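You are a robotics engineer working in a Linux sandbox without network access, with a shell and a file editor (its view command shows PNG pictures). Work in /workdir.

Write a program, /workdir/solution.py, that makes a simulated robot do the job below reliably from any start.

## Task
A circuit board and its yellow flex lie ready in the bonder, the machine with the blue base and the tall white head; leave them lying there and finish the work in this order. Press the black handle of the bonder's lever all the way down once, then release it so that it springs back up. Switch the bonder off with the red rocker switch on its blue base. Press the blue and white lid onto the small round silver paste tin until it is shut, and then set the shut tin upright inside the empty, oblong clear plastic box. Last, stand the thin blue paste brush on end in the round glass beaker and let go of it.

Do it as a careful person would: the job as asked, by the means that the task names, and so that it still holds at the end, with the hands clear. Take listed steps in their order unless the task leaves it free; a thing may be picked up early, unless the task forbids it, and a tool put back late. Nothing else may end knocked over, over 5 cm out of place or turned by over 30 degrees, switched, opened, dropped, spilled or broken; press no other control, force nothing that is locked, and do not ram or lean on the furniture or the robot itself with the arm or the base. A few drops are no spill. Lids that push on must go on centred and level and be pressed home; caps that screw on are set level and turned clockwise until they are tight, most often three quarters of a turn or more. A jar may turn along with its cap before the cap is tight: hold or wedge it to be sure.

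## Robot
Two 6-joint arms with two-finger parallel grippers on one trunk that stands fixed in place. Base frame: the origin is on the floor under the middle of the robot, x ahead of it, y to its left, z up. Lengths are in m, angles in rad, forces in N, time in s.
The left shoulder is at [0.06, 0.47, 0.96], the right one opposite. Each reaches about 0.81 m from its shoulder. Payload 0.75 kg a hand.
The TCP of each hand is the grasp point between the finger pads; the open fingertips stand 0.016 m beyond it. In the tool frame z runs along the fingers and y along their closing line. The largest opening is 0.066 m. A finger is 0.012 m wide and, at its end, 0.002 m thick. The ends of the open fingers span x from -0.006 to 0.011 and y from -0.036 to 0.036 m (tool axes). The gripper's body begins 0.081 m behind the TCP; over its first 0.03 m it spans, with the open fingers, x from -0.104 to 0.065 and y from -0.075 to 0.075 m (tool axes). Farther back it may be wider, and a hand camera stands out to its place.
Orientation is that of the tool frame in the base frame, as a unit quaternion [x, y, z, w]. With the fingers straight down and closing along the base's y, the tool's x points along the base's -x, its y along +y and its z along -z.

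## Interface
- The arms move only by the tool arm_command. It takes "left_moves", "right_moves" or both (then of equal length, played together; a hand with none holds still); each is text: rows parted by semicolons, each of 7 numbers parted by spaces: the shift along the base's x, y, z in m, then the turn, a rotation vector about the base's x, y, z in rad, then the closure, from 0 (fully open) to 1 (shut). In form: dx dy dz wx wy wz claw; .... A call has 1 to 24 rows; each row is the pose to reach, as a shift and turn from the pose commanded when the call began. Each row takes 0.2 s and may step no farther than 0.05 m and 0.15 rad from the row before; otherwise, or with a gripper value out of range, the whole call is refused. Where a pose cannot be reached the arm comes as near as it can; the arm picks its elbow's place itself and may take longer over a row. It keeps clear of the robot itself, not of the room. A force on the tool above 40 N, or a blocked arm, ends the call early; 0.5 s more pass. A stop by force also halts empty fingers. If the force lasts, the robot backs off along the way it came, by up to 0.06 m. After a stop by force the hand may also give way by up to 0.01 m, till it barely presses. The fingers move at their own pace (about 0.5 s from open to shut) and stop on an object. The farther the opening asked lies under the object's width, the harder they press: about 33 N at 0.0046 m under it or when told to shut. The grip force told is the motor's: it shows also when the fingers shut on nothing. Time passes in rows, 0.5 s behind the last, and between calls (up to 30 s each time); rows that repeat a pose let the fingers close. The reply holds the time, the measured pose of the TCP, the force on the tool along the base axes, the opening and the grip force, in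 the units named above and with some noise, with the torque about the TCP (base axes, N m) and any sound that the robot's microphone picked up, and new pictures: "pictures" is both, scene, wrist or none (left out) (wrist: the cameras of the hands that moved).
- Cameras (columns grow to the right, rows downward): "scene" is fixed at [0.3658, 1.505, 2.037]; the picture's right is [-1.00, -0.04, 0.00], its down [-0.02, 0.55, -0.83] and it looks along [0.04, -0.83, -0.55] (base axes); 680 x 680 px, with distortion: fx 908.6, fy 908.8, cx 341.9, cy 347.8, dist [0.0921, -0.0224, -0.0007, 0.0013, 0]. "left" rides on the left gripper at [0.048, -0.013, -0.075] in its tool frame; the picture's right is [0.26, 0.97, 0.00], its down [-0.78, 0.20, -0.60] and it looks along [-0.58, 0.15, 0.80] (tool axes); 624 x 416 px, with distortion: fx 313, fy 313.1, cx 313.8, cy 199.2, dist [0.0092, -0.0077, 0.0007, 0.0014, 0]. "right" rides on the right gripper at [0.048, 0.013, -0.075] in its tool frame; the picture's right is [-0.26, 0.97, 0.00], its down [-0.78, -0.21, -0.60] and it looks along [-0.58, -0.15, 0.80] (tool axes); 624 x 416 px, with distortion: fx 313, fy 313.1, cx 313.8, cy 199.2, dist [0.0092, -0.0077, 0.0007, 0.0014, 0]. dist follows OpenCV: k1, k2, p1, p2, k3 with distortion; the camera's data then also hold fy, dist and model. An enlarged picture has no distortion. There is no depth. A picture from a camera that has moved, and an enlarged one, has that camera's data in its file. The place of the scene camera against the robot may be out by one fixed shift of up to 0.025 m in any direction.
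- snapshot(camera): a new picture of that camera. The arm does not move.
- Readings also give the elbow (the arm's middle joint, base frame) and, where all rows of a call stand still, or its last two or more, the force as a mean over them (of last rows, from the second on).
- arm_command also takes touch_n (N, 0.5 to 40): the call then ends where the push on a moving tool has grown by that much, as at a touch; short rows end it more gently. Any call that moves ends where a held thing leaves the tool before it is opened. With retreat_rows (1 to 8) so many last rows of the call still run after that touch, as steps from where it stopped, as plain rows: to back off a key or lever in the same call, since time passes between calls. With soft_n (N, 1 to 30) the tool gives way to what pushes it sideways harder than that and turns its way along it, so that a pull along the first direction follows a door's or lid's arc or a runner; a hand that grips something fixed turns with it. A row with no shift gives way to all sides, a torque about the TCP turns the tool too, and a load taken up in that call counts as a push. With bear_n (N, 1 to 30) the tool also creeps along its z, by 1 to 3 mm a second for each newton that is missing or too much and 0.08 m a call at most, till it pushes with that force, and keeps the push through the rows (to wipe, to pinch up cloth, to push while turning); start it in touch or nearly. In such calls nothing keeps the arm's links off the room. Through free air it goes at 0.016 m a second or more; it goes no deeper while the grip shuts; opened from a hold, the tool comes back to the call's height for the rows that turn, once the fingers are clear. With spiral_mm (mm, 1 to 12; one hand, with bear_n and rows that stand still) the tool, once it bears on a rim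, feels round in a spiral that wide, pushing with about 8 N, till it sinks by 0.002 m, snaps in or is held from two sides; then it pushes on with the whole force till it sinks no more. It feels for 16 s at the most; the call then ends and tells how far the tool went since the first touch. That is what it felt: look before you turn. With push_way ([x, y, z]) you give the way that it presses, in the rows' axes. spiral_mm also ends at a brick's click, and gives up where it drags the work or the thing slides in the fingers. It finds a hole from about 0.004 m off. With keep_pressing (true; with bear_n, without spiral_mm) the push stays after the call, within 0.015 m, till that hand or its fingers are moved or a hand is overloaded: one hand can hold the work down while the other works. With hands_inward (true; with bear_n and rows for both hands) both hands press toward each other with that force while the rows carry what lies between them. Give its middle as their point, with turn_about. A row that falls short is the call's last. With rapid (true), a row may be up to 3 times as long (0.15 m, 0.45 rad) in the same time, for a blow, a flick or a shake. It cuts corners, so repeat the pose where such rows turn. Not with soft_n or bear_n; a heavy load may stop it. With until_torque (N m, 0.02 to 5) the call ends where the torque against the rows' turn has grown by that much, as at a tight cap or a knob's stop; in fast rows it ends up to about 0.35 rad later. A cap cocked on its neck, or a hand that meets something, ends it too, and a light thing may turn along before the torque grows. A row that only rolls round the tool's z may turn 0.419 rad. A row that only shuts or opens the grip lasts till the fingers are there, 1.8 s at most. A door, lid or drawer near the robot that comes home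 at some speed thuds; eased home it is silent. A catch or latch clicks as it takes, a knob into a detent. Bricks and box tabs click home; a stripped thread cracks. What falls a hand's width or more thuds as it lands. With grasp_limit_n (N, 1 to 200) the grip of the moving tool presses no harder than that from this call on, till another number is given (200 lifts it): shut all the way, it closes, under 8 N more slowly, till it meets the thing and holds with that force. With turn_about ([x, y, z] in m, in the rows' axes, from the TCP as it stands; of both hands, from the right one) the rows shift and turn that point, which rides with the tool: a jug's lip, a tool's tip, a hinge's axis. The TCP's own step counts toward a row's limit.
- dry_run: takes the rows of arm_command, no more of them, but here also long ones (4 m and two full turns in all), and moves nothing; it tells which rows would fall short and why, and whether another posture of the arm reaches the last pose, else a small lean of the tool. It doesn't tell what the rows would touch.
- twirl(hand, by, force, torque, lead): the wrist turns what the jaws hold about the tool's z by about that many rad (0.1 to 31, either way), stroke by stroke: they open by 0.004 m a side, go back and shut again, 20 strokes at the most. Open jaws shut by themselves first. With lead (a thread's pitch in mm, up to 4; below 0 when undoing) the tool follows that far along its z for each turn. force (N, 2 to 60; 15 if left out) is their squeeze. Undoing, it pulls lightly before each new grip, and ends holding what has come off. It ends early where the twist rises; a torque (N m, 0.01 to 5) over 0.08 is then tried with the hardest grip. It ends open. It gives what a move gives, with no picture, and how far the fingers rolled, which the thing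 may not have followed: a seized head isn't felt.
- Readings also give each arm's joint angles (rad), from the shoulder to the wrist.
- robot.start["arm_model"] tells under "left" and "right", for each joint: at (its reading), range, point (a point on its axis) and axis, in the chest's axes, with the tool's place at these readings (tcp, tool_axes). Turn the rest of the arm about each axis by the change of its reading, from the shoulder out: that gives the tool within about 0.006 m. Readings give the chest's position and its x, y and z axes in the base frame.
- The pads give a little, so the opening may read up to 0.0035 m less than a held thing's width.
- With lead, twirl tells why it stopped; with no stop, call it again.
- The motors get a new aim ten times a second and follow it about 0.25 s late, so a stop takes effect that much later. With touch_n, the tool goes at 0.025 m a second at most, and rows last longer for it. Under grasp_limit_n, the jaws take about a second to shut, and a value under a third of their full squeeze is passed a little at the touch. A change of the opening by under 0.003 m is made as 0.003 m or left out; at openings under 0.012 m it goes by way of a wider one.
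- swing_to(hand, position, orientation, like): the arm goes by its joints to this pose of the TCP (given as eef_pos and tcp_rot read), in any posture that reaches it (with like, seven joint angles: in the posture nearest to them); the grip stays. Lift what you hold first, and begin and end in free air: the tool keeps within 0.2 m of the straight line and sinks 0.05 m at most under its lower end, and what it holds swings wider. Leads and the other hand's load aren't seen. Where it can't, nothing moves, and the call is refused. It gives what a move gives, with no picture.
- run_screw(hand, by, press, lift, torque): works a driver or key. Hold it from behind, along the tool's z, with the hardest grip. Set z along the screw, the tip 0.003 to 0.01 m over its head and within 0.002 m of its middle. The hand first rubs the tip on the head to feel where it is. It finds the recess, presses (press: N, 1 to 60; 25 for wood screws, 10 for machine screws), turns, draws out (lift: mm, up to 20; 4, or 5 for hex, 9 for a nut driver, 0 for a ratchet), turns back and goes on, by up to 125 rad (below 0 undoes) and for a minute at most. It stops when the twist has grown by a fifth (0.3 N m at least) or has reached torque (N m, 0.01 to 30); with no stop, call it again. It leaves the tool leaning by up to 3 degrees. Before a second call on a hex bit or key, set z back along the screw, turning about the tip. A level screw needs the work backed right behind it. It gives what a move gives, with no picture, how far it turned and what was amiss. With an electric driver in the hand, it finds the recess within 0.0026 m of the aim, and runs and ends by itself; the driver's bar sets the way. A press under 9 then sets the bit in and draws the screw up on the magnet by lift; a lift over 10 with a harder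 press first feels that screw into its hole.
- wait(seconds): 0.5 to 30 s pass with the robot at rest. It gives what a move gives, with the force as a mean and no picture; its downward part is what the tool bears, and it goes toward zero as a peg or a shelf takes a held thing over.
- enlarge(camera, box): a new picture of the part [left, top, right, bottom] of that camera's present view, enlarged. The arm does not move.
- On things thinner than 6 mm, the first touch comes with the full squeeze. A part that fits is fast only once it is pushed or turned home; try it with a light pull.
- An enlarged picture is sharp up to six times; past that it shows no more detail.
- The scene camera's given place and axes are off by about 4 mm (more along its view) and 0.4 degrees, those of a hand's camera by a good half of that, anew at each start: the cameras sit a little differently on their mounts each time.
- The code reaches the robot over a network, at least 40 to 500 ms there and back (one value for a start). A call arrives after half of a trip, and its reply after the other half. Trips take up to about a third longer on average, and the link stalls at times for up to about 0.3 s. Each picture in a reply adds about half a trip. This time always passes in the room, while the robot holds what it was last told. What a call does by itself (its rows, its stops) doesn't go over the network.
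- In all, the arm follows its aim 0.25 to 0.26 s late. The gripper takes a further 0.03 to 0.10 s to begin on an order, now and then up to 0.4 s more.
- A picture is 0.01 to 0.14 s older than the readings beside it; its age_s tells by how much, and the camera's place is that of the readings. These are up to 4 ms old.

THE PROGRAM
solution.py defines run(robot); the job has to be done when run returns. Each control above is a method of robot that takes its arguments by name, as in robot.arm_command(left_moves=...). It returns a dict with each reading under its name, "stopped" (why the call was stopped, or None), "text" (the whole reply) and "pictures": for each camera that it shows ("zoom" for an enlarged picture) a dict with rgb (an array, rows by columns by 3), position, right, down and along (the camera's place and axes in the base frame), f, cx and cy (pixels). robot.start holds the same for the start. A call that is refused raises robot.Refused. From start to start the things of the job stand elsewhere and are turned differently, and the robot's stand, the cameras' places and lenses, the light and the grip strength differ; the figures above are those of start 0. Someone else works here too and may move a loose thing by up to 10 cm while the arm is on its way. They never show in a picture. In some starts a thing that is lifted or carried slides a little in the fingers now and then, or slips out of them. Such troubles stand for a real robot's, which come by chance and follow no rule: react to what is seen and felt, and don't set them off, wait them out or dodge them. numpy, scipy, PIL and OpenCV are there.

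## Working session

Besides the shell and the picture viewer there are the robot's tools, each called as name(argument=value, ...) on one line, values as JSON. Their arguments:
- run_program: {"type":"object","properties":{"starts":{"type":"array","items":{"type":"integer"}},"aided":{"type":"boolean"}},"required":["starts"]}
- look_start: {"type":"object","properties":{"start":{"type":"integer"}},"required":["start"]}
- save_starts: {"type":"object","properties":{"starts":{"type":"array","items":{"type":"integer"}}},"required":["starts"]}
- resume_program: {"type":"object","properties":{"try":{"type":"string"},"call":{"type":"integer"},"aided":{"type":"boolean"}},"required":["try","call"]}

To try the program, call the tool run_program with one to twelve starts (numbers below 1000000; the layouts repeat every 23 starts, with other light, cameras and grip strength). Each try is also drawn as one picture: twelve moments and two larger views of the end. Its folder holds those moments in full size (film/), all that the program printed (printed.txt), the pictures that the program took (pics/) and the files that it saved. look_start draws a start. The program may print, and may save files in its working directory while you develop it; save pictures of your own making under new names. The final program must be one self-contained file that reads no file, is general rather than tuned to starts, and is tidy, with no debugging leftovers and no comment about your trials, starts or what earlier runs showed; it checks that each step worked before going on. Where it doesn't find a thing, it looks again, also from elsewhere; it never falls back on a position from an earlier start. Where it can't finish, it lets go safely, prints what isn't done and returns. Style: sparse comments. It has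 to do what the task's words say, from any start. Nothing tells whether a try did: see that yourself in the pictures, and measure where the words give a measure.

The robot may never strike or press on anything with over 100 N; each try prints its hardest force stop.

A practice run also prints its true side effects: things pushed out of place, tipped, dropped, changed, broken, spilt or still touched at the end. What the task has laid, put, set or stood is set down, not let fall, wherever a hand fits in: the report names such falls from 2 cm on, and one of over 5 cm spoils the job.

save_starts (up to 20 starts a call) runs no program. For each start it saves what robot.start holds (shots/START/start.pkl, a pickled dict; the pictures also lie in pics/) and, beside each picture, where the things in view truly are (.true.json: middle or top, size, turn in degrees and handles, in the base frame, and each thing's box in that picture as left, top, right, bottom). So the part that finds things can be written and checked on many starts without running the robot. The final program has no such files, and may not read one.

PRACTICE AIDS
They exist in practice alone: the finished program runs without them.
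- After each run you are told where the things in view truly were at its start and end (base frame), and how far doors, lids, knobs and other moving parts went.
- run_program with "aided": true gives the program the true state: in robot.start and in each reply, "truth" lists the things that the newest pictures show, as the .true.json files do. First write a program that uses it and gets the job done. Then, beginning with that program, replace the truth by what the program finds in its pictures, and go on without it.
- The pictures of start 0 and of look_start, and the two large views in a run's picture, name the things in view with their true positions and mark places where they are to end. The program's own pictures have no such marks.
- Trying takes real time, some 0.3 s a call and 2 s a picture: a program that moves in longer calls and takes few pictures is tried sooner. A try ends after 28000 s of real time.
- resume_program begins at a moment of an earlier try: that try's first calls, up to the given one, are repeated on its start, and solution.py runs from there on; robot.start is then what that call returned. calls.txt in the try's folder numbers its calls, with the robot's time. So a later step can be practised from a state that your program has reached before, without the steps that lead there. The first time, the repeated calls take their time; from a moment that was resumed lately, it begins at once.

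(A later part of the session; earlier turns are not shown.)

run_program(starts=[700017,700018,700019,700020,700021,700022,700023,700024,700025,700026,700027,700038])

```text
start 700017: the program ran to its end; ended at 349 s after 194 calls; force stops 0; side effects: none; picture: runs/041_start700017/film.png
truly, at the start (base frame, m): bonder lever middle [0.588, 0.165, 1.205], turned to -0.0 degrees (shut 0.0, open 62.0); bonder heater switch middle [0.575, 0.44, 0.906], turned to 9.0 degrees (shut -9.0, open 9.0); bonding paste tin middle [0.451, 0.161, 0.858], turned -146.0 degrees; chip box top [0.446, 0.347, 0.854], turned 77.0 degrees; paste brush middle [0.419, -0.099, 0.855], turned -4.0 degrees; lab beaker middle [0.41, -0.187, 0.897], turned 56.0 degrees; lidded parts box middle [0.446, 0.347, 0.88], turned 77.0 degrees; heat tape roll middle [0.39, 0.61, 0.855], turned -90.0 degrees; test button middle [0.606, -0.425, 0.894], slid to -0.0 (shut 0.0, open 0.003); clear tape roll middle [0.39, 0.73, 0.856], turned -90.0 degrees; curled end of the flex middle [0.512, 0.651, 0.851], turned to 1.3 degrees (shut 0.0, open 80.0); middle of the flex middle [0.525, 0.65, 0.85], turned to 0.0 degrees (shut 0.0, open 80.0); driver flex middle [0.538, 0.649, 0.85], turned 175.0 degrees; bonder head middle [0.66, 0.25, 1.021], slid to 0.0 (shut 0.0, open 0.043)
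truly, at the end (base frame, m): bonder lever middle [0.588, 0.165, 1.205], turned to -0.0 degrees (shut 0.0, open 62.0); bonder heater switch middle [0.575, 0.44, 0.906], turned to -9.0 degrees (shut -9.0, open 9.0); chip box top [0.446, 0.347, 0.854], turned 77.0 degrees; paste brush middle [0.424, -0.242, 0.951], turned 78.0 degrees; lab beaker middle [0.414, -0.272, 0.897], turned 55.0 degrees; lidded parts box middle [0.446, 0.347, 0.88], turned 77.0 degrees; paste tin lid middle [0.446, 0.345, 0.869], turned -37.0 degrees; test button middle [0.606, -0.425, 0.894], slid to -0.0 (shut 0.0, open 0.003); bonder head middle [0.66, 0.25, 1.021], slid to 0.0 (shut 0.0, open 0.043)
truly, parts that move: bonder lever turns from 0 (shut) to 62 (open) degrees: -0 at the start, -0 to 62 on the way, -0 at the end; bonder heater switch turns from -9 (shut) to 9 (open) degrees: 9 at the start, -9 to 9 on the way, -9 at the end; test button slides from 0 (shut) to 3 (open) mm: -0 at the start, -0 to -0 on the way, -0 at the end; curled end of the flex turns from 0 (shut) to 80 (open) degrees: 1.3 at the start, 1.3 to 1.3 on the way, 1.3 at the end; middle of the flex turns from 0 (shut) to 80 (open) degrees: 0 at the start, 0 to 0 on the way, 0 at the end; bonder head slides from 0 (shut) to 43 (open) mm: 0 at the start, 0 to 43 on the way, 0 at the end; preheater dial turns from 0 (shut) to 270 (open) degrees: 0 at the start, 0 to 0 on the way, 0 at the end; tester lid turns from 0 (shut) to 100 (open) degrees: 100 at the start, 100 to 100 on the way, 100 at the end
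All steps are done.

start 700018: the program ran to its end; ended at 313 s after 174 calls; force stops 0; side effects: none; picture: runs/041_start700018/film.png
truly, at the start (base frame, m): bonder lever middle [0.588, 0.165, 1.205], turned to -0.0 degrees (shut 0.0, open 62.0); bonder heater switch middle [0.575, 0.44, 0.906], turned to 9.0 degrees (shut -9.0, open 9.0); bonding paste tin middle [0.418, 0.146, 0.858], turned -69.0 degrees; chip box top [0.451, 0.304, 0.854], turned -61.0 degrees; paste brush middle [0.4, -0.034, 0.855], turned 93.0 degrees; lab beaker middle [0.444, -0.28, 0.897], turned 86.0 degrees; heat tape roll middle [0.39, 0.61, 0.855], turned -90.0 degrees; lidded parts box middle [0.451, 0.304, 0.88], turned -61.0 degrees; test button middle [0.606, -0.425, 0.894], slid to -0.0 (shut 0.0, open 0.003); clear tape roll middle [0.39, 0.73, 0.856], turned -90.0 degrees; curled end of the flex middle [0.512, 0.651, 0.851], turned to 1.3 degrees (shut 0.0, open 80.0); middle of the flex middle [0.525, 0.65, 0.85], turned to 0.0 degrees (shut 0.0, open 80.0); driver flex middle [0.538, 0.649, 0.85], turned 175.0 degrees; bonder head middle [0.66, 0.25, 1.021], slid to 0.0 (shut 0.0, open 0.043)
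truly, at the end (base frame, m): bonder lever middle [0.588, 0.165, 1.205], turned to -0.0 degrees (shut 0.0, open 62.0); bonder heater switch middle [0.575, 0.44, 0.906], turned to -9.0 degrees (shut -9.0, open 9.0); chip box top [0.451, 0.304, 0.854], turned -61.0 degrees; paste brush middle [0.447, -0.248, 0.951], turned 78.0 degrees; lab beaker middle [0.444, -0.28, 0.897], turned 86.0 degrees; heat tape roll middle [0.39, 0.61, 0.855], turned -90.0 degrees; lidded parts box middle [0.451, 0.304, 0.88], turned -61.0 degrees; paste tin lid middle [0.454, 0.302, 0.869], turned 79.0 degrees; test button middle [0.606, -0.425, 0.894], slid to -0.0 (shut 0.0, open 0.003); clear tape roll middle [0.39, 0.73, 0.856], turned -90.0 degrees; curled end of the flex middle [0.512, 0.651, 0.851], turned to 1.3 degrees (shut 0.0, open 80.0); middle of the flex middle [0.525, 0.65, 0.85], turned to 0.0 degrees (shut 0.0, open 80.0); driver flex middle [0.538, 0.649, 0.85], turned 175.0 degrees; bonder head middle [0.66, 0.25, 1.021], slid to 0.0 (shut 0.0, open 0.043)
truly, parts that move: bonder lever turns from 0 (shut) to 62 (open) degrees: -0 at the start, -0 to 62 on the way, -0 at the end; bonder heater switch turns from -9 (shut) to 9 (open) degrees: 9 at the start, -9 to 9 on the way, -9 at the end; test button slides from 0 (shut) to 3 (open) mm: -0 at the start, -0 to -0 on the way, -0 at the end; curled end of the flex turns from 0 (shut) to 80 (open) degrees: 1.3 at the start, 1.3 to 1.3 on the way, 1.3 at the end; middle of the flex turns from 0 (shut) to 80 (open) degrees: 0 at the start, 0 to 0 on the way, 0 at the end; bonder head slides from 0 (shut) to 43 (open) mm: 0 at the start, 0 to 43 on the way, 0 at the end; preheater dial turns from 0 (shut) to 270 (open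) degrees: 0 at the start, 0 to 0 on the way, 0 at the end; tester lid turns from 0 (shut) to 100 (open) degrees: 100 at the start, 100 to 100 on the way, 100 at the end
All steps are done.

start 700019: the program ran to its end; ended at 326 s after 173 calls; force stops 0; side effects: none; picture: runs/041_start700019/film.png
truly, at the start (base frame, m): bonder lever middle [0.638, 0.165, 1.205], turned to -0.0 degrees (shut 0.0, open 62.0); bonder heater switch middle [0.625, 0.44, 0.906], turned to 9.0 degrees (shut -9.0, open 9.0); bonding paste tin middle [0.499, 0.151, 0.858], turned -140.0 degrees; chip box top [0.468, 0.304, 0.854], turned 5.0 degrees; paste brush middle [0.456, 0.023, 0.855], turned 177.0 degrees; lab beaker middle [0.5, -0.3, 0.897], turned -66.0 degrees; heat tape roll middle [0.44, 0.61, 0.855], turned -90.0 degrees; lidded parts box middle [0.468, 0.304, 0.88], turned 5.0 degrees; clear tape roll middle [0.44, 0.73, 0.856], turned -90.0 degrees; curled end of the flex middle [0.562, 0.651, 0.851], turned to 1.3 degrees (shut 0.0, open 80.0); test button middle [0.656, -0.425, 0.894], slid to -0.0 (shut 0.0, open 0.003)
truly, at the end (base frame, m): bonder lever middle [0.638, 0.165, 1.205], turned to -0.0 degrees (shut 0.0, open 62.0); bonder heater switch middle [0.625, 0.44, 0.906], turned to -9.0 degrees (shut -9.0, open 9.0); chip box top [0.469, 0.304, 0.854], turned 5.0 degrees; paste brush middle [0.503, -0.272, 0.95], turned 84.0 degrees; lab beaker middle [0.5, -0.3, 0.897], turned -66.0 degrees; heat tape roll middle [0.44, 0.61, 0.855], turned -90.0 degrees; lidded parts box middle [0.469, 0.304, 0.88], turned 5.0 degrees; paste tin lid middle [0.478, 0.304, 0.869], turned -84.0 degrees; test button middle [0.656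, -0.425, 0.894], slid to -0.0 (shut 0.0, open 0.003)
truly, parts that move: bonder lever turns from 0 (shut) to 62 (open) degrees: -0 at the start, -0 to 62 on the way, -0 at the end; bonder heater switch turns from -9 (shut) to 9 (open) degrees: 9 at the start, -9 to 9 on the way, -9 at the end; curled end of the flex turns from 0 (shut) to 80 (open) degrees: 1.3 at the start, 1.3 to 1.3 on the way, 1.3 at the end; test button slides from 0 (shut) to 3 (open) mm: -0 at the start, -0 to -0 on the way, -0 at the end; preheater dial turns from 0 (shut) to 270 (open) degrees: 0 at the start, 0 to 0 on the way, 0 at the end; tester power switch turns from -9 (shut) to 9 (open) degrees: -9 at the start, -9 to -9 on the way, -9 at the end; bonder head slides from 0 (shut) to 43 (open) mm: 0 at the start, 0 to 43 on the way, 0 at the end; hot bar slides from 0 (shut) to 3 (open) mm: -0 at the start, -0 to 0.9 on the way, -0 at the end
All steps are done.

start 700020: the program ran to its end; ended at 371 s after 199 calls; force stops 0; side effects: none; picture: runs/041_start700020/film.png
truly, at the start (base frame, m): bonder lever middle [0.588, 0.165, 1.205], turned to -0.0 degrees (shut 0.0, open 62.0); bonder heater switch middle [0.575, 0.44, 0.906], turned to 9.0 degrees (shut -9.0, open 9.0); bonding paste tin middle [0.499, 0.115, 0.858], turned -98.0 degrees; chip box top [0.419, 0.327, 0.854], turned 83.0 degrees; paste brush middle [0.435, 0.063, 0.855], turned -98.0 degrees; lab beaker middle [0.443, -0.276, 0.897], turned -104.0 degrees; lidded parts box middle [0.419, 0.327, 0.88], turned 83.0 degrees; heat tape roll middle [0.39, 0.61, 0.855], turned -90.0 degrees; clear tape roll middle [0.39, 0.73, 0.856], turned -90.0 degrees; test button middle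 [0.606, -0.425, 0.894], slid to -0.0 (shut 0.0, open 0.003); curled end of the flex middle [0.512, 0.651, 0.851], turned to 1.3 degrees (shut 0.0, open 80.0); middle of the flex middle [0.525, 0.65, 0.85], turned to 0.0 degrees (shut 0.0, open 80.0); driver flex middle [0.538, 0.649, 0.85], turned 175.0 degrees; bonder head middle [0.66, 0.25, 1.021], slid to 0.0 (shut 0.0, open 0.043)
truly, at the end (base frame, m): bonder lever middle [0.588, 0.165, 1.205], turned to -0.0 degrees (shut 0.0, open 62.0); bonder heater switch middle [0.575, 0.44, 0.906], turned to -9.0 degrees (shut -9.0, open 9.0); bonding paste tin middle [0.424, 0.326, 0.862], turned -97.0 degrees; chip box top [0.419, 0.327, 0.854], turned 83.0 degrees; paste brush middle [0.451, -0.247, 0.949], turned 78.0 degrees; lab beaker middle [0.443, -0.276, 0.897], turned -104.0 degrees; lidded parts box middle [0.419, 0.327, 0.88], turned 83.0 degrees; heat tape roll middle [0.39, 0.61, 0.855], turned -90.0 degrees; paste tin lid middle [0.424, 0.326, 0.869], turned -88.0 degrees; clear tape roll middle [0.39, 0.73, 0.856], turned -90.0 degrees; test button middle [0.606, -0.425, 0.894], slid to -0.0 (shut 0.0, open 0.003); curled end of the flex middle [0.512, 0.651, 0.851], turned to 1.3 degrees (shut 0.0, open 80.0); middle of the flex middle [0.525, 0.65, 0.85], turned to 0.0 degrees (shut 0.0, open 80.0); driver flex middle [0.538, 0.649, 0.85], turned 175.0 degrees; bonder head middle [0.66, 0.25, 1.021], slid to 0.0 (shut 0.0, open 0.043)
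truly, parts that move: bonder lever turns from 0 (shut) to 62 (open) degrees: -0 at the start, -0 to 62 on the way, -0 at the end; bonder heater switch turns from -9 (shut) to 9 (open) degrees: 9 at the start, -9 to 9 on the way, -9 at the end; test button slides from 0 (shut) to 3 (open) mm: -0 at the start, -0 to -0 on the way, -0 at the end; curled end of the flex turns from 0 (shut) to 80 (open) degrees: 1.3 at the start, 1.3 to 1.3 on the way, 1.3 at the end; middle of the flex turns from 0 (shut) to 80 (open) degrees: 0 at the start, 0 to 0 on the way, 0 at the end; bonder head slides from 0 (shut) to 43 (open) mm: 0 at the start, 0 to 43 on the way, 0 at the end; preheater dial turns from 0 (shut) to 270 (open) degrees: 0 at the start, 0 to 0 on the way, 0 at the end; tester lid turns from 0 (shut) to 100 (open) degrees: 100 at the start, 100 to 100 on the way, 100 at the end
All steps are done.

start 700021: the program ran to its end; ended at 315 s after 180 calls; force stops 0; side effects: none; picture: runs/041_start700021/film.png
truly, at the start (base frame, m): bonder lever middle [0.588, 0.165, 1.205], turned to -0.0 degrees (shut 0.0, open 62.0); bonder heater switch middle [0.575, 0.44, 0.906], turned to 9.0 degrees (shut -9.0, open 9.0); bonding paste tin middle [0.456, 0.06, 0.858], turned -141.0 degrees; chip box top [0.435, 0.246, 0.854], turned -75.0 degrees; paste brush middle [0.365, -0.12, 0.855], turned 111.0 degrees; lab beaker middle [0.447, -0.294, 0.897], turned -99.0 degrees; heat tape roll middle [0.39, 0.61, 0.855], turned -90.0 degrees; lidded parts box middle [0.435, 0.246, 0.88], turned -75.0 degrees; clear tape roll middle [0.39, 0.73, 0.856], turned -90.0 degrees; test button middle [0.606, -0.425, 0.894], slid to -0.0 (shut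 0.0, open 0.003); curled end of the flex middle [0.512, 0.651, 0.851], turned to 1.3 degrees (shut 0.0, open 80.0); middle of the flex middle [0.525, 0.65, 0.85], turned to 0.0 degrees (shut 0.0, open 80.0); driver flex middle [0.538, 0.649, 0.85], turned 175.0 degrees; bonder head middle [0.66, 0.25, 1.021], slid to 0.0 (shut 0.0, open 0.043)
truly, at the end (base frame, m): bonder lever middle [0.588, 0.165, 1.205], turned to -0.0 degrees (shut 0.0, open 62.0); bonder heater switch middle [0.575, 0.44, 0.906], turned to -9.0 degrees (shut -9.0, open 9.0); bonding paste tin middle [0.437, 0.243, 0.862], turned 75.0 degrees; chip box top [0.435, 0.246, 0.854], turned -75.0 degrees; paste brush middle [0.453, -0.264, 0.949], turned 81.0 degrees; lab beaker middle [0.447, -0.294, 0.897], turned -99.0 degrees; heat tape roll middle [0.39, 0.61, 0.855], turned -90.0 degrees; lidded parts box middle [0.435, 0.246, 0.88], turned -75.0 degrees; paste tin lid middle [0.437, 0.243, 0.869], turned 126.0 degrees; test button middle [0.606, -0.425, 0.894], slid to -0.0 (shut 0.0, open 0.003); bonder head middle [0.66, 0.25, 1.021], slid to 0.0 (shut 0.0, open 0.043)
truly, parts that move: bonder lever turns from 0 (shut) to 62 (open) degrees: -0 at the start, -0 to 62 on the way, -0 at the end; bonder heater switch turns from -9 (shut) to 9 (open) degrees: 9 at the start, -9 to 9 on the way, -9 at the end; test button slides from 0 (shut) to 3 (open) mm: -0 at the start, -0 to -0 on the way, -0 at the end; curled end of the flex turns from 0 (shut) to 80 (open) degrees: 1.3 at the start, 1.3 to 1.3 on the way, 1.3 at the end; middle of the flex turns from 0 (shut) to 80 (open) degrees: 0 at the start, 0 to 0 on the way, 0 at the end; bonder head slides from 0 (shut) to 43 (open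) mm: 0 at the start, 0 to 43 on the way, 0 at the end; preheater dial turns from 0 (shut) to 270 (open) degrees: 0 at the start, 0 to 0 on the way, 0 at the end; tester lid turns from 0 (shut) to 100 (open) degrees: 100 at the start, 100 to 100 on the way, 100 at the end
All steps are done.

start 700022: the program ran to its end; ended at 376 s after 182 calls; force stops 0; side effects: none; picture: runs/041_start700022/film.png
truly, at the start (base frame, m): bonder lever middle [0.638, 0.165, 1.205], turned to -0.0 degrees (shut 0.0, open 62.0); bonder heater switch middle [0.625, 0.44, 0.906], turned to 9.0 degrees (shut -9.0, open 9.0); bonding paste tin middle [0.472, 0.076, 0.858], turned -112.0 degrees; chip box top [0.453, 0.235, 0.854], turned 121.0 degrees; paste brush middle [0.47, -0.106, 0.855], turned 83.0 degrees; lab beaker middle [0.559, -0.322, 0.897], turned 61.0 degrees; heat tape roll middle [0.44, 0.61, 0.855], turned -90.0 degrees; lidded parts box middle [0.453, 0.235, 0.88], turned 121.0 degrees; clear tape roll middle [0.44, 0.73, 0.856], turned -90.0 degrees; curled end of the flex middle [0.562, 0.651, 0.851], turned to 1.3 degrees (shut 0.0, open 80.0); test button middle [0.656, -0.425, 0.894], slid to -0.0 (shut 0.0, open 0.003)
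truly, at the end (base frame, m): bonder lever middle [0.638, 0.165, 1.205], turned to -0.0 degrees (shut 0.0, open 62.0); bonder heater switch middle [0.625, 0.44, 0.906], turned to -9.0 degrees (shut -9.0, open 9.0); chip box top [0.453, 0.235, 0.854], turned 121.0 degrees; paste brush middle [0.562, -0.291, 0.951], turned 78.0 degrees; lab beaker middle [0.559, -0.322, 0.897], turned 61.0 degrees; heat tape roll middle [0.44, 0.61, 0.855], turned -90.0 degrees; lidded parts box middle [0.453, 0.235, 0.88], turned 121.0 degrees; paste tin lid middle [0.455, 0.232, 0.869], turned -163.0 degrees; clear tape roll middle [0.44, 0.73, 0.856], turned -90.0 degrees; test button middle [0.656, -0.425, 0.894], slid to -0.0 (shut 0.0, open 0.003)
truly, parts that move: bonder lever turns from 0 (shut) to 62 (open) degrees: -0 at the start, -0 to 62 on the way, -0 at the end; bonder heater switch turns from -9 (shut) to 9 (open) degrees: 9 at the start, -9 to 9 on the way, -9 at the end; curled end of the flex turns from 0 (shut) to 80 (open) degrees: 1.3 at the start, 1.3 to 1.3 on the way, 1.3 at the end; test button slides from 0 (shut) to 3 (open) mm: -0 at the start, -0 to -0 on the way, -0 at the end; preheater dial turns from 0 (shut) to 270 (open) degrees: 0 at the start, 0 to 0 on the way, 0 at the end; tester power switch turns from -9 (shut) to 9 (open) degrees: -9 at the start, -9 to -9 on the way, -9 at the end; bonder head slides from 0 (shut) to 43 (open) mm: 0 at the start, 0 to 43 on the way, 0 at the end; hot bar slides from 0 (shut) to 3 (open) mm: -0 at the start, -0 to 0.9 on the way, -0 at the end
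All steps are done.

start 700023: the program ran to its end; ended at 324 s after 177 calls; force stops 0; side effects: none; picture: runs/041_start700023/film.png
truly, at the start (base frame, m): bonder lever middle [0.588, 0.215, 1.205], turned to -0.0 degrees (shut 0.0, open 62.0); bonder heater switch middle [0.575, 0.49, 0.906], turned to 9.0 degrees (shut -9.0, open 9.0); bonding paste tin middle [0.394, 0.071, 0.858], turned -7.0 degrees; chip box top [0.396, 0.312, 0.854], turned -142.0 degrees; paste brush middle [0.444, -0.053, 0.855], turned -174.0 degrees; lab beaker middle [0.391, -0.199, 0.897], turned -116.0 degrees; lidded parts box middle [0.396, 0.312, 0.88], turned -142.0 degrees; heat tape roll middle [0.39, 0.66, 0.855], turned -90.0 degrees; test button middle [0.606, -0.375, 0.894], slid to -0.0 (shut 0.0, open 0.003); bonder head middle [0.66, 0.3, 1.021], slid to 0.0 (shut 0.0, open 0.043); hot bar middle [0.66, 0.3, 0.976], slid to -0.0 (shut 0.0, open 0.003); curled end of the flex middle [0.512, 0.701, 0.851], turned to 1.3 degrees (shut 0.0, open 80.0); clear tape roll middle [0.39, 0.78, 0.856], turned -90.0 degrees; preheater dial middle [0.561, -0.7, 0.884], turned to 0.0 degrees (shut 0.0, open 270.0); middle of the flex middle [0.525, 0.7, 0.85], turned to 0.0 degrees (shut 0.0, open 80.0); driver flex middle [0.642, 0.313, 0.913], turned -90.0 degrees
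truly, at the end (base frame, m): bonder lever middle [0.588, 0.215, 1.205], turned to -0.0 degrees (shut 0.0, open 62.0); bonder heater switch middle [0.575, 0.49, 0.906], turned to -9.0 degrees (shut -9.0, open 9.0); bonding paste tin middle [0.397, 0.311, 0.862], turned -2.0 degrees; chip box top [0.396, 0.312, 0.854], turned -142.0 degrees; paste brush middle [0.396, -0.171, 0.95], turned 78.0 degrees; lab beaker middle [0.391, -0.2, 0.897], turned -116.0 degrees; lidded parts box middle [0.396, 0.312, 0.88], turned -142.0 degrees; paste tin lid middle [0.397, 0.311, 0.869], turned -85.0 degrees; heat tape roll middle [0.39, 0.66, 0.855], turned -90.0 degrees; test button middle [0.606, -0.375, 0.894], slid to -0.0 (shut 0.0, open 0.003); bonder head middle [0.66, 0.3, 1.021], slid to 0.0 (shut 0.0, open 0.043); hot bar middle [0.66, 0.3, 0.976], slid to -0.0 (shut 0.0, open 0.003); curled end of the flex middle [0.512, 0.701, 0.851], turned to 1.3 degrees (shut 0.0, open 80.0); clear tape roll middle [0.39, 0.78, 0.856], turned -90.0 degrees; middle of the flex middle [0.525, 0.7, 0.85], turned to 0.0 degrees (shut 0.0, open 80.0)
truly, parts that move: bonder lever turns from 0 (shut) to 62 (open) degrees: -0 at the start, -0 to 62 on the way, -0 at the end; bonder heater switch turns from -9 (shut) to 9 (open) degrees: 9 at the start, -9 to 9 on the way, -9 at the end; test button slides from 0 (shut) to 3 (open) mm: -0 at the start, -0 to -0 on the way, -0 at the end; bonder head slides from 0 (shut) to 43 (open) mm: 0 at the start, 0 to 43 on the way, 0 at the end; hot bar slides from 0 (shut) to 3 (open) mm: -0 at the start, -0 to 0.9 on the way, -0 at the end; curled end of the flex turns from 0 (shut) to 80 (open) degrees: 1.3 at the start, 1.3 to 1.3 on the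 way, 1.3 at the end; preheater dial turns from 0 (shut) to 270 (open) degrees: 0 at the start, 0 to 0 on the way, 0 at the end; middle of the flex turns from 0 (shut) to 80 (open) degrees: 0 at the start, 0 to 0 on the way, 0 at the end
All steps are done.

start 700024: the program ran to its end; ended at 324 s after 178 calls; force stops 0; side effects: none; picture: runs/041_start700024/film.png
truly, at the start (base frame, m): bonder lever middle [0.588, 0.265, 1.205], turned to -0.0 degrees (shut 0.0, open 62.0); bonder heater switch middle [0.575, 0.54, 0.906], turned to 9.0 degrees (shut -9.0, open 9.0); bonding paste tin middle [0.473, 0.186, 0.858], turned -104.0 degrees; chip box top [0.395, 0.341, 0.854], turned 133.0 degrees; paste brush middle [0.406, 0.105, 0.855], turned -82.0 degrees; lab beaker middle [0.426, -0.171, 0.897], turned -33.0 degrees; lidded parts box middle [0.395, 0.341, 0.88], turned 133.0 degrees; heat tape roll middle [0.39, 0.71, 0.855], turned -90.0 degrees; bonder head middle [0.66, 0.35, 1.021], slid to 0.0 (shut 0.0, open 0.043); job card middle [0.4, -0.73, 0.85], turned -87.0 degrees; preheater dial middle [0.561, -0.65, 0.884], turned to 0.0 degrees (shut 0.0, open 270.0); hot bar middle [0.66, 0.35, 0.976], slid to -0.0 (shut 0.0, open 0.003); test button middle [0.606, -0.325, 0.894], slid to -0.0 (shut 0.0, open 0.003); driver flex middle [0.642, 0.363, 0.913], turned -90.0 degrees; middle of the flex middle [0.642, 0.35, 0.913], turned to 0.0 degrees (shut 0.0, open 80.0); curled end of the flex middle [0.642, 0.337, 0.915], turned to 1.3 degrees (shut 0.0, open 80.0)
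truly, at the end (base frame, m): bonder lever middle [0.588, 0.265, 1.205], turned to -0.0 degrees (shut 0.0, open 62.0); bonder heater switch middle [0.575, 0.54, 0.906], turned to -9.0 degrees (shut -9.0, open 9.0); chip box top [0.395, 0.341, 0.854], turned 133.0 degrees; paste brush middle [0.431, -0.142, 0.95], turned 82.0 degrees; lab beaker middle [0.426, -0.171, 0.897], turned -33.0 degrees; lidded parts box middle [0.395, 0.341, 0.88], turned 133.0 degrees; paste tin lid middle [0.4, 0.339, 0.869], turned 10.0 degrees; heat tape roll middle [0.39, 0.71, 0.855], turned -90.0 degrees; bonder head middle [0.66, 0.35, 1.021], slid to 0.0 (shut 0.0, open 0.043); job card middle [0.4, -0.73, 0.85], turned -87.0 degrees; preheater dial middle [0.561, -0.65, 0.884], turned to 0.0 degrees (shut 0.0, open 270.0); test button middle [0.606, -0.325, 0.894], slid to -0.0 (shut 0.0, open 0.003); driver flex middle [0.642, 0.363, 0.913], turned -90.0 degrees; middle of the flex middle [0.642, 0.35, 0.913], turned to 0.0 degrees (shut 0.0, open 80.0); curled end of the flex middle [0.642, 0.337, 0.915], turned to 1.3 degrees (shut 0.0, open 80.0)
truly, parts that move: bonder lever turns from 0 (shut) to 62 (open) degrees: -0 at the start, -0 to 62 on the way, -0 at the end; bonder heater switch turns from -9 (shut) to 9 (open) degrees: 9 at the start, -9 to 9 on the way, -9 at the end; bonder head slides from 0 (shut) to 43 (open) mm: 0 at the start, 0 to 43 on the way, 0 at the end; preheater dial turns from 0 (shut) to 270 (open) degrees: 0 at the start, 0 to 0 on the way, 0 at the end; hot bar slides from 0 (shut) to 3 (open) mm: -0 at the start, -0 to -0 on the way, -0 at the end; test button slides from 0 (shut) to 3 (open) mm: -0 at the start, -0 to -0 on the way, -0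 at the end; middle of the flex turns from 0 (shut) to 80 (open) degrees: 0 at the start, 0 to 0 on the way, 0 at the end; curled end of the flex turns from 0 (shut) to 80 (open) degrees: 1.3 at the start, 1.3 to 1.3 on the way, 1.3 at the end
All steps are done.

start 700025: the program ran to its end; ended at 342 s after 183 calls; force stops 0; side effects: none; picture: runs/041_start700025/film.png
truly, at the start (base frame, m): bonder lever middle [0.588, 0.165, 1.205], turned to -0.0 degrees (shut 0.0, open 62.0); bonder heater switch middle [0.575, 0.44, 0.906], turned to 9.0 degrees (shut -9.0, open 9.0); bonding paste tin middle [0.463, 0.187, 0.858], turned -117.0 degrees; chip box top [0.39, 0.342, 0.854], turned 139.0 degrees; paste brush middle [0.394, 0.043, 0.855], turned 57.0 degrees; lab beaker middle [0.377, -0.248, 0.897], turned 63.0 degrees; lidded parts box middle [0.39, 0.342, 0.88], turned 139.0 degrees; heat tape roll middle [0.39, 0.61, 0.855], turned -90.0 degrees; test button middle [0.606, -0.425, 0.894], slid to -0.0 (shut 0.0, open 0.003); clear tape roll middle [0.39, 0.73, 0.856], turned -90.0 degrees; curled end of the flex middle [0.512, 0.651, 0.851], turned to 1.3 degrees (shut 0.0, open 80.0); middle of the flex middle [0.525, 0.65, 0.85], turned to 0.0 degrees (shut 0.0, open 80.0); driver flex middle [0.538, 0.649, 0.85], turned 175.0 degrees; bonder head middle [0.66, 0.25, 1.021], slid to 0.0 (shut 0.0, open 0.043)
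truly, at the end (base frame, m): bonder lever middle [0.588, 0.165, 1.205], turned to -0.0 degrees (shut 0.0, open 62.0); bonder heater switch middle [0.575, 0.44, 0.906], turned to -9.0 degrees (shut -9.0, open 9.0); chip box top [0.39, 0.342, 0.854], turned 139.0 degrees; paste brush middle [0.383, -0.218, 0.951], turned 82.0 degrees; lab beaker middle [0.377, -0.248, 0.897], turned 63.0 degrees; lidded parts box middle [0.39, 0.342, 0.88], turned 139.0 degrees; paste tin lid middle [0.394, 0.34, 0.869], turned 97.0 degrees; heat tape roll middle [0.39, 0.61, 0.855], turned -90.0 degrees; test button middle [0.606, -0.425, 0.894], slid to -0.0 (shut 0.0, open 0.003); bonder head middle [0.66, 0.25, 1.021], slid to 0.0 (shut 0.0, open 0.043)
truly, parts that move: bonder lever turns from 0 (shut) to 62 (open) degrees: -0 at the start, -0 to 62 on the way, -0 at the end; bonder heater switch turns from -9 (shut) to 9 (open) degrees: 9 at the start, -9 to 9 on the way, -9 at the end; test button slides from 0 (shut) to 3 (open) mm: -0 at the start, -0 to -0 on the way, -0 at the end; curled end of the flex turns from 0 (shut) to 80 (open) degrees: 1.3 at the start, 1.3 to 1.3 on the way, 1.3 at the end; middle of the flex turns from 0 (shut) to 80 (open) degrees: 0 at the start, 0 to 0 on the way, 0 at the end; bonder head slides from 0 (shut) to 43 (open) mm: 0 at the start, 0 to 43 on the way, 0 at the end; preheater dial turns from 0 (shut) to 270 (open) degrees: 0 at the start, 0 to 0 on the way, 0 at the end; tester lid turns from 0 (shut) to 100 (open) degrees: 100 at the start, 100 to 100 on the way, 100 at the end
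All steps are done.

start 700026: the program ran to its end; ended at 331 s after 172 calls; force stops 0; side effects: none; picture: runs/041_start700026/film.png
truly, at the start (base frame, m): bonder lever middle [0.588, 0.165, 1.205], turned to -0.0 degrees (shut 0.0, open 62.0); bonder heater switch middle [0.575, 0.44, 0.906], turned to 9.0 degrees (shut -9.0, open 9.0); bonding paste tin middle [0.492, 0.07, 0.858], turned 152.0 degrees; chip box top [0.396, 0.284, 0.854], turned -53.0 degrees; paste brush middle [0.416, -0.005, 0.855], turned 95.0 degrees; lab beaker middle [0.399, -0.251, 0.897], turned 31.0 degrees; heat tape roll middle [0.39, 0.61, 0.855], turned -90.0 degrees; lidded parts box middle [0.396, 0.284, 0.88], turned -53.0 degrees; test button middle [0.606, -0.425, 0.894], slid to -0.0 (shut 0.0, open 0.003); clear tape roll middle [0.39, 0.73, 0.856], turned -90.0 degrees; curled end of the flex middle [0.512, 0.651, 0.851], turned to 1.3 degrees (shut 0.0, open 80.0); middle of the flex middle [0.525, 0.65, 0.85], turned to 0.0 degrees (shut 0.0, open 80.0); driver flex middle [0.538, 0.649, 0.85], turned 175.0 degrees; bonder head middle [0.66, 0.25, 1.021], slid to 0.0 (shut 0.0, open 0.043)
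truly, at the end (base frame, m): bonder lever middle [0.588, 0.165, 1.205], turned to -0.0 degrees (shut 0.0, open 62.0); bonder heater switch middle [0.575, 0.44, 0.906], turned to -9.0 degrees (shut -9.0, open 9.0); bonding paste tin middle [0.398, 0.281, 0.862], turned -148.0 degrees; chip box top [0.396, 0.284, 0.854], turned -53.0 degrees; paste brush middle [0.405, -0.221, 0.951], turned 82.0 degrees; lab beaker middle [0.399, -0.251, 0.897], turned 31.0 degrees; heat tape roll middle [0.39, 0.61, 0.855], turned -90.0 degrees; lidded parts box middle [0.396, 0.284, 0.88], turned -53.0 degrees; paste tin lid middle [0.398, 0.281, 0.869], turned -19.0 degrees; clear tape roll middle [0.39, 0.73, 0.856], turned -90.0 degrees; test button middle [0.606, -0.425, 0.894], slid to -0.0 (shut 0.0, open 0.003); curled end of the flex middle [0.512, 0.651, 0.851], turned to 1.3 degrees (shut 0.0, open 80.0); middle of the flex middle [0.525, 0.65, 0.85], turned to 0.0 degrees (shut 0.0, open 80.0); driver flex middle [0.538, 0.649, 0.85], turned 175.0 degrees; bonder head middle [0.66, 0.25, 1.021], slid to 0.0 (shut 0.0, open 0.043)
truly, parts that move: bonder lever turns from 0 (shut) to 62 (open) degrees: -0 at the start, -0 to 62 on the way, -0 at the end; bonder heater switch turns from -9 (shut) to 9 (open) degrees: 9 at the start, -9 to 9 on the way, -9 at the end; test button slides from 0 (shut) to 3 (open) mm: -0 at the start, -0 to -0 on the way, -0 at the end; curled end of the flex turns from 0 (shut) to 80 (open) degrees: 1.3 at the start, 1.3 to 1.3 on the way, 1.3 at the end; middle of the flex turns from 0 (shut) to 80 (open) degrees: 0 at the start, 0 to 0 on the way, 0 at the end; bonder head slides from 0 (shut) to 43 (open) mm: 0 at the start, 0 to 43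 on the way, 0 at the end; preheater dial turns from 0 (shut) to 270 (open) degrees: 0 at the start, 0 to 0 on the way, 0 at the end; tester lid turns from 0 (shut) to 100 (open) degrees: 100 at the start, 100 to 100 on the way, 100 at the end
All steps are done.

start 700027: the program ran to its end; ended at 351 s after 211 calls; force stops 0; side effects: none; picture: runs/041_start700027/film.png
truly, at the start (base frame, m): bonder lever middle [0.538, 0.215, 1.205], turned to -0.0 degrees (shut 0.0, open 62.0); bonder heater switch middle [0.525, 0.49, 0.906], turned to 9.0 degrees (shut -9.0, open 9.0); bonding paste tin middle [0.425, 0.212, 0.858], turned -179.0 degrees; chip box top [0.401, 0.356, 0.854], turned -93.0 degrees; paste brush middle [0.311, 0.097, 0.855], turned -63.0 degrees; lab beaker middle [0.343, -0.219, 0.897], turned 157.0 degrees; lidded parts box middle [0.401, 0.356, 0.88], turned -93.0 degrees; heat tape roll middle [0.34, 0.66, 0.855], turned -90.0 degrees; test button middle [0.556, -0.375, 0.894], slid to -0.0 (shut 0.0, open 0.003); bonder head middle [0.61, 0.3, 1.021], slid to 0.0 (shut 0.0, open 0.043); driver flex middle [0.592, 0.313, 0.913], turned -90.0 degrees; preheater dial middle [0.511, -0.7, 0.884], turned to 0.0 degrees (shut 0.0, open 270.0); middle of the flex middle [0.592, 0.3, 0.913], turned to 0.0 degrees (shut 0.0, open 80.0); curled end of the flex middle [0.592, 0.287, 0.915], turned to 1.3 degrees (shut 0.0, open 80.0); driver flex middle [0.488, 0.699, 0.85], turned 175.0 degrees; clear tape roll middle [0.34, 0.78, 0.856], turned -90.0 degrees
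truly, at the end (base frame, m): bonder lever middle [0.538, 0.215, 1.205], turned to -0.0 degrees (shut 0.0, open 62.0); bonder heater switch middle [0.525, 0.49, 0.906], turned to -9.0 degrees (shut -9.0, open 9.0); chip box top [0.401, 0.356, 0.854], turned -93.0 degrees; paste brush middle [0.346, -0.189, 0.951], turned 81.0 degrees; lab beaker middle [0.343, -0.219, 0.897], turned 157.0 degrees; lidded parts box middle [0.401, 0.356, 0.88], turned -93.0 degrees; paste tin lid middle [0.402, 0.355, 0.869], turned -1.0 degrees; heat tape roll middle [0.34, 0.66, 0.855], turned -90.0 degrees; test button middle [0.556, -0.375, 0.894], slid to -0.0 (shut 0.0, open 0.003); bonder head middle [0.61, 0.3, 1.021], slid to 0.0 (shut 0.0, open 0.043); driver flex middle [0.592, 0.313, 0.913], turned -90.0 degrees; preheater dial middle [0.511, -0.7, 0.884], turned to 0.0 degrees (shut 0.0, open 270.0); middle of the flex middle [0.592, 0.3, 0.913], turned to 0.0 degrees (shut 0.0, open 80.0); curled end of the flex middle [0.592, 0.287, 0.915], turned to 1.3 degrees (shut 0.0, open 80.0); bonder middle [0.633, 0.3, 1.03], turned -90.0 degrees; SB-3227 source board middle [0.618, 0.3, 0.913], turned -90.0 degrees
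truly, parts that move: bonder lever turns from 0 (shut) to 62 (open) degrees: -0 at the start, -0 to 62 on the way, -0 at the end; bonder heater switch turns from -9 (shut) to 9 (open) degrees: 9 at the start, -9 to 9 on the way, -9 at the end; test button slides from 0 (shut) to 3 (open) mm: -0 at the start, -0 to -0 on the way, -0 at the end; bonder head slides from 0 (shut) to 43 (open) mm: 0 at the start, 0 to 43 on the way, 0 at the end; preheater dial turns from 0 (shut) to 270 (open) degrees: 0 at the start, 0 to 0 on the way, 0 at the end; middle of the flex turns from 0 (shut) to 80 (open) degrees: 0 at the start, 0 to 0 on the way, 0 at the end; curled end of the flex turns from 0 (shut) to 80 (open) degrees: 1.3 at the start, 1.3 to 1.3 on the way, 1.3 at the end; tester lid turns from 0 (shut) to 100 (open) degrees: 100 at the start, 100 to 100 on the way, 100 at the end
All steps are done.

start 700038: the program ran to its end; ended at 347 s after 192 calls; force stops 0; side effects: none; picture: runs/041_start700038/film.png
truly, at the start (base frame, m): bonder lever middle [0.488, 0.265, 1.205], turned to -0.0 degrees (shut 0.0, open 62.0); bonder heater switch middle [0.475, 0.54, 0.906], turned to 9.0 degrees (shut -9.0, open 9.0); bonding paste tin middle [0.37, 0.168, 0.858], turned 84.0 degrees; chip box top [0.296, 0.407, 0.854], turned 80.0 degrees; paste brush middle [0.245, 0.035, 0.855], turned -75.0 degrees; lab beaker middle [0.359, -0.061, 0.897], turned -174.0 degrees; lidded parts box middle [0.296, 0.407, 0.88], turned 80.0 degrees; bonder head middle [0.56, 0.35, 1.021], slid to 0.0 (shut 0.0, open 0.043); hot bar middle [0.56, 0.35, 0.976], slid to -0.0 (shut 0.0, open 0.003); driver flex middle [0.542, 0.363, 0.913], turned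 -90.0 degrees; middle of the flex middle [0.542, 0.35, 0.913], turned to 0.0 degrees (shut 0.0, open 80.0); test button middle [0.506, -0.325, 0.894], slid to -0.0 (shut 0.0, open 0.003); preheater dial middle [0.461, -0.65, 0.884], turned to 0.0 degrees (shut 0.0, open 270.0); curled end of the flex middle [0.542, 0.337, 0.915], turned to 1.3 degrees (shut 0.0, open 80.0); bonder middle [0.583, 0.35, 1.03], turned -90.0 degrees; SB-3227 source board middle [0.568, 0.35, 0.913], turned -90.0 degrees
truly, at the end (base frame, m): bonder lever middle [0.488, 0.265, 1.205], turned to -0.0 degrees (shut 0.0, open 62.0); bonder heater switch middle [0.475, 0.54, 0.906], turned to -9.0 degrees (shut -9.0, open 9.0); bonding paste tin middle [0.298, 0.406, 0.862], turned 84.0 degrees; chip box top [0.297, 0.407, 0.854], turned 80.0 degrees; paste brush middle [0.387, -0.053, 0.95], turned 22.0 degrees; lab beaker middle [0.359, -0.061, 0.897], turned -174.0 degrees; lidded parts box middle [0.297, 0.407, 0.88], turned 80.0 degrees; paste tin lid middle [0.298, 0.406, 0.869], turned 58.0 degrees; bonder head middle [0.56, 0.35, 1.021], slid to 0.0 (shut 0.0, open 0.043); hot bar middle [0.56, 0.35, 0.976], slid to -0.0 (shut 0.0, open 0.003); driver flex middle [0.542, 0.363, 0.913], turned -90.0 degrees; middle of the flex middle [0.542, 0.35, 0.913], turned to 0.0 degrees (shut 0.0, open 80.0); preheater dial middle [0.461, -0.65, 0.884], turned to 0.0 degrees (shut 0.0, open 270.0); curled end of the flex middle [0.542, 0.337, 0.915], turned to 1.3 degrees (shut 0.0, open 80.0); test button middle [0.506, -0.325, 0.894], slid to -0.0 (shut 0.0, open 0.003); bonder middle [0.583, 0.35, 1.03], turned -90.0 degrees
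truly, parts that move: bonder lever turns from 0 (shut) to 62 (open) degrees: -0 at the start, -0 to 62 on the way, -0 at the end; bonder heater switch turns from -9 (shut) to 9 (open) degrees: 9 at the start, -9 to 9 on the way, -9 at the end; bonder head slides from 0 (shut) to 43 (open) mm: 0 at the start, 0 to 43 on the way, 0 at the end; hot bar slides from 0 (shut) to 3 (open) mm: -0 at the start, -0 to 0.9 on the way, -0 at the end; middle of the flex turns from 0 (shut) to 80 (open) degrees: 0 at the start, 0 to 0 on the way, 0 at the end; test button slides from 0 (shut) to 3 (open) mm: -0 at the start, -0 to -0 on the way, -0 at the end; preheater dial turns from 0 (shut) to 270 (open) degrees: 0 at the start, 0 to 0 on the way, 0 at the end; curled end of the flex turns from 0 (shut) to 80 (open) degrees: 1.3 at the start, 1.3 to 1.3 on the way, 1.3 at the end
All steps are done.
```

View /workdir/runs/041_start700017/film.png

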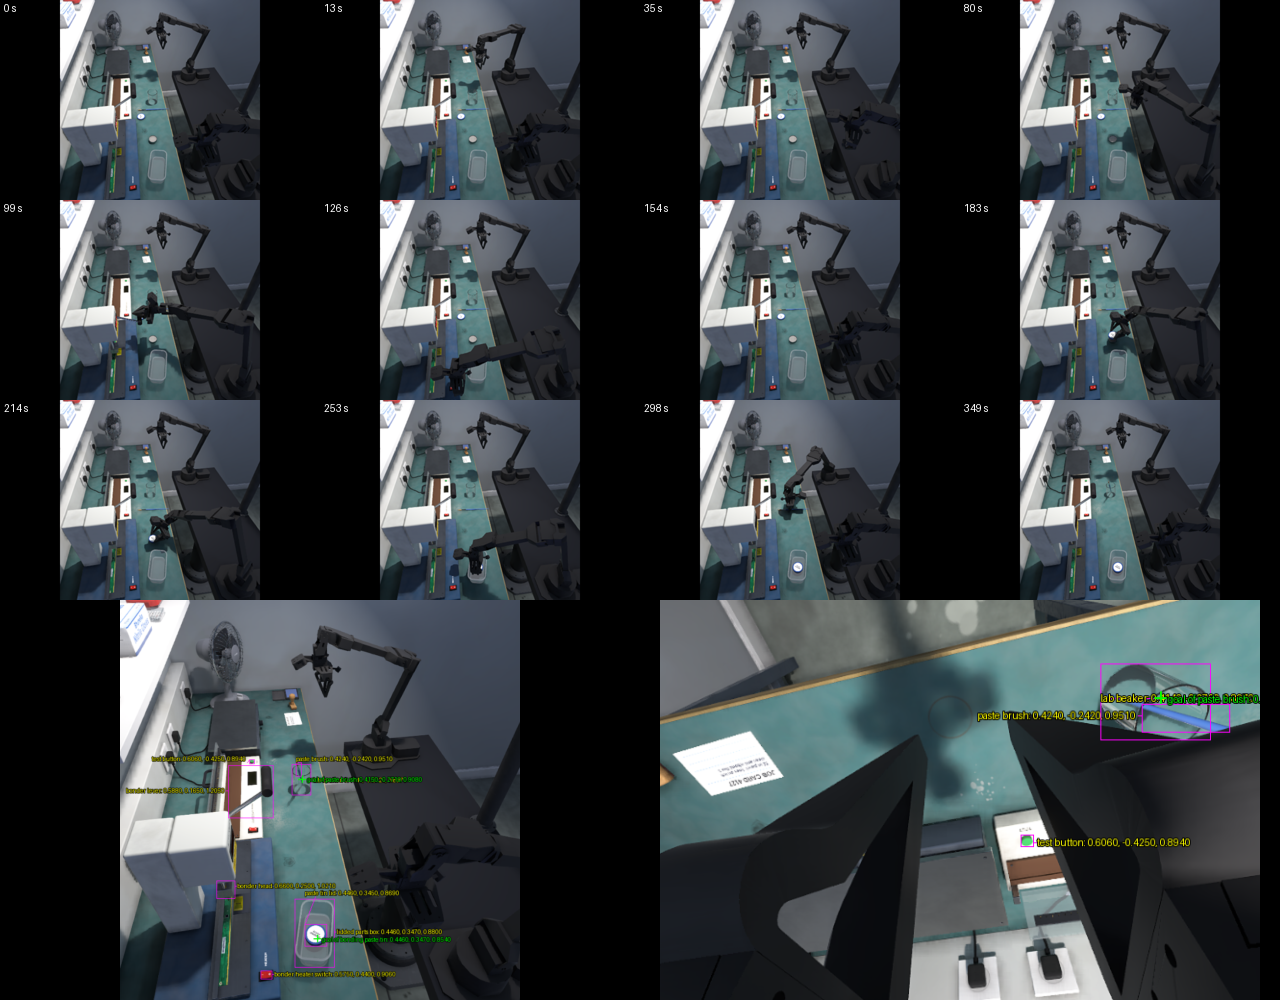

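```bash
cd /workdir && md5sum solution.py runs/041_start700017/solution.py runs/041_start700038/solution.py; cat runs/041*/printed.txt | sort | uniq -c; grep -c "open(\|pickle\|truth\|imwrite\|sleep" solution.py; echo; grep -l "not in the fingers\|has shifted in the fingers" runs/*/printed.txt | tr '\n' ' '; for s in 234 321 329 23009 500028; do f=$(ls -d runs/*_start$s | head -1); echo "== $f"; tail -n 3 $f/printed.txt | cut -c1-160; done
```

```text
b951e6a1567e9aca31b7daf56b214c64  solution.py
b951e6a1567e9aca31b7daf56b214c64  runs/041_start700017/solution.py
b951e6a1567e9aca31b7daf56b214c64  runs/041_start700038/solution.py
     12 All steps are done.
0

runs/010_start1/printed.txt runs/011_start2/printed.txt runs/011_start7/printed.txt runs/012_start17/printed.txt runs/016_start231/printed.txt runs/019_start250/printed.txt runs/027_start318/printed.txt runs/032_start23003/printed.txt runs/032_start23007/printed.txt runs/034_start500028/printed.txt runs/034_start500042/printed.txt runs/036_start500036/printed.txt == runs/016_start234
Trouble: the shut tin is not to be found
Trouble: the shut tin is not to be found
Not done: set the tin in the box; stand the brush in the beaker
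== runs/027_start321
Trouble: the brush has moved
Trouble: the brush has moved
Not done: stand the brush in the beaker
== runs/029_start329
Trouble: the brush is not where it was
Trouble: the brush is not where it was
Not done: stand the brush in the beaker
== runs/032_start23009
Trouble: the lid is out of reach
Trouble: the lid is out of reach
Not done: shut the tin; set the tin in the box; stand the brush in the beaker
== runs/034_start500028
Trouble: the lid is not to be found
Trouble: the lid is not to be found
Not done: shut the tin; set the tin in the box; stand the brush in the beaker
```

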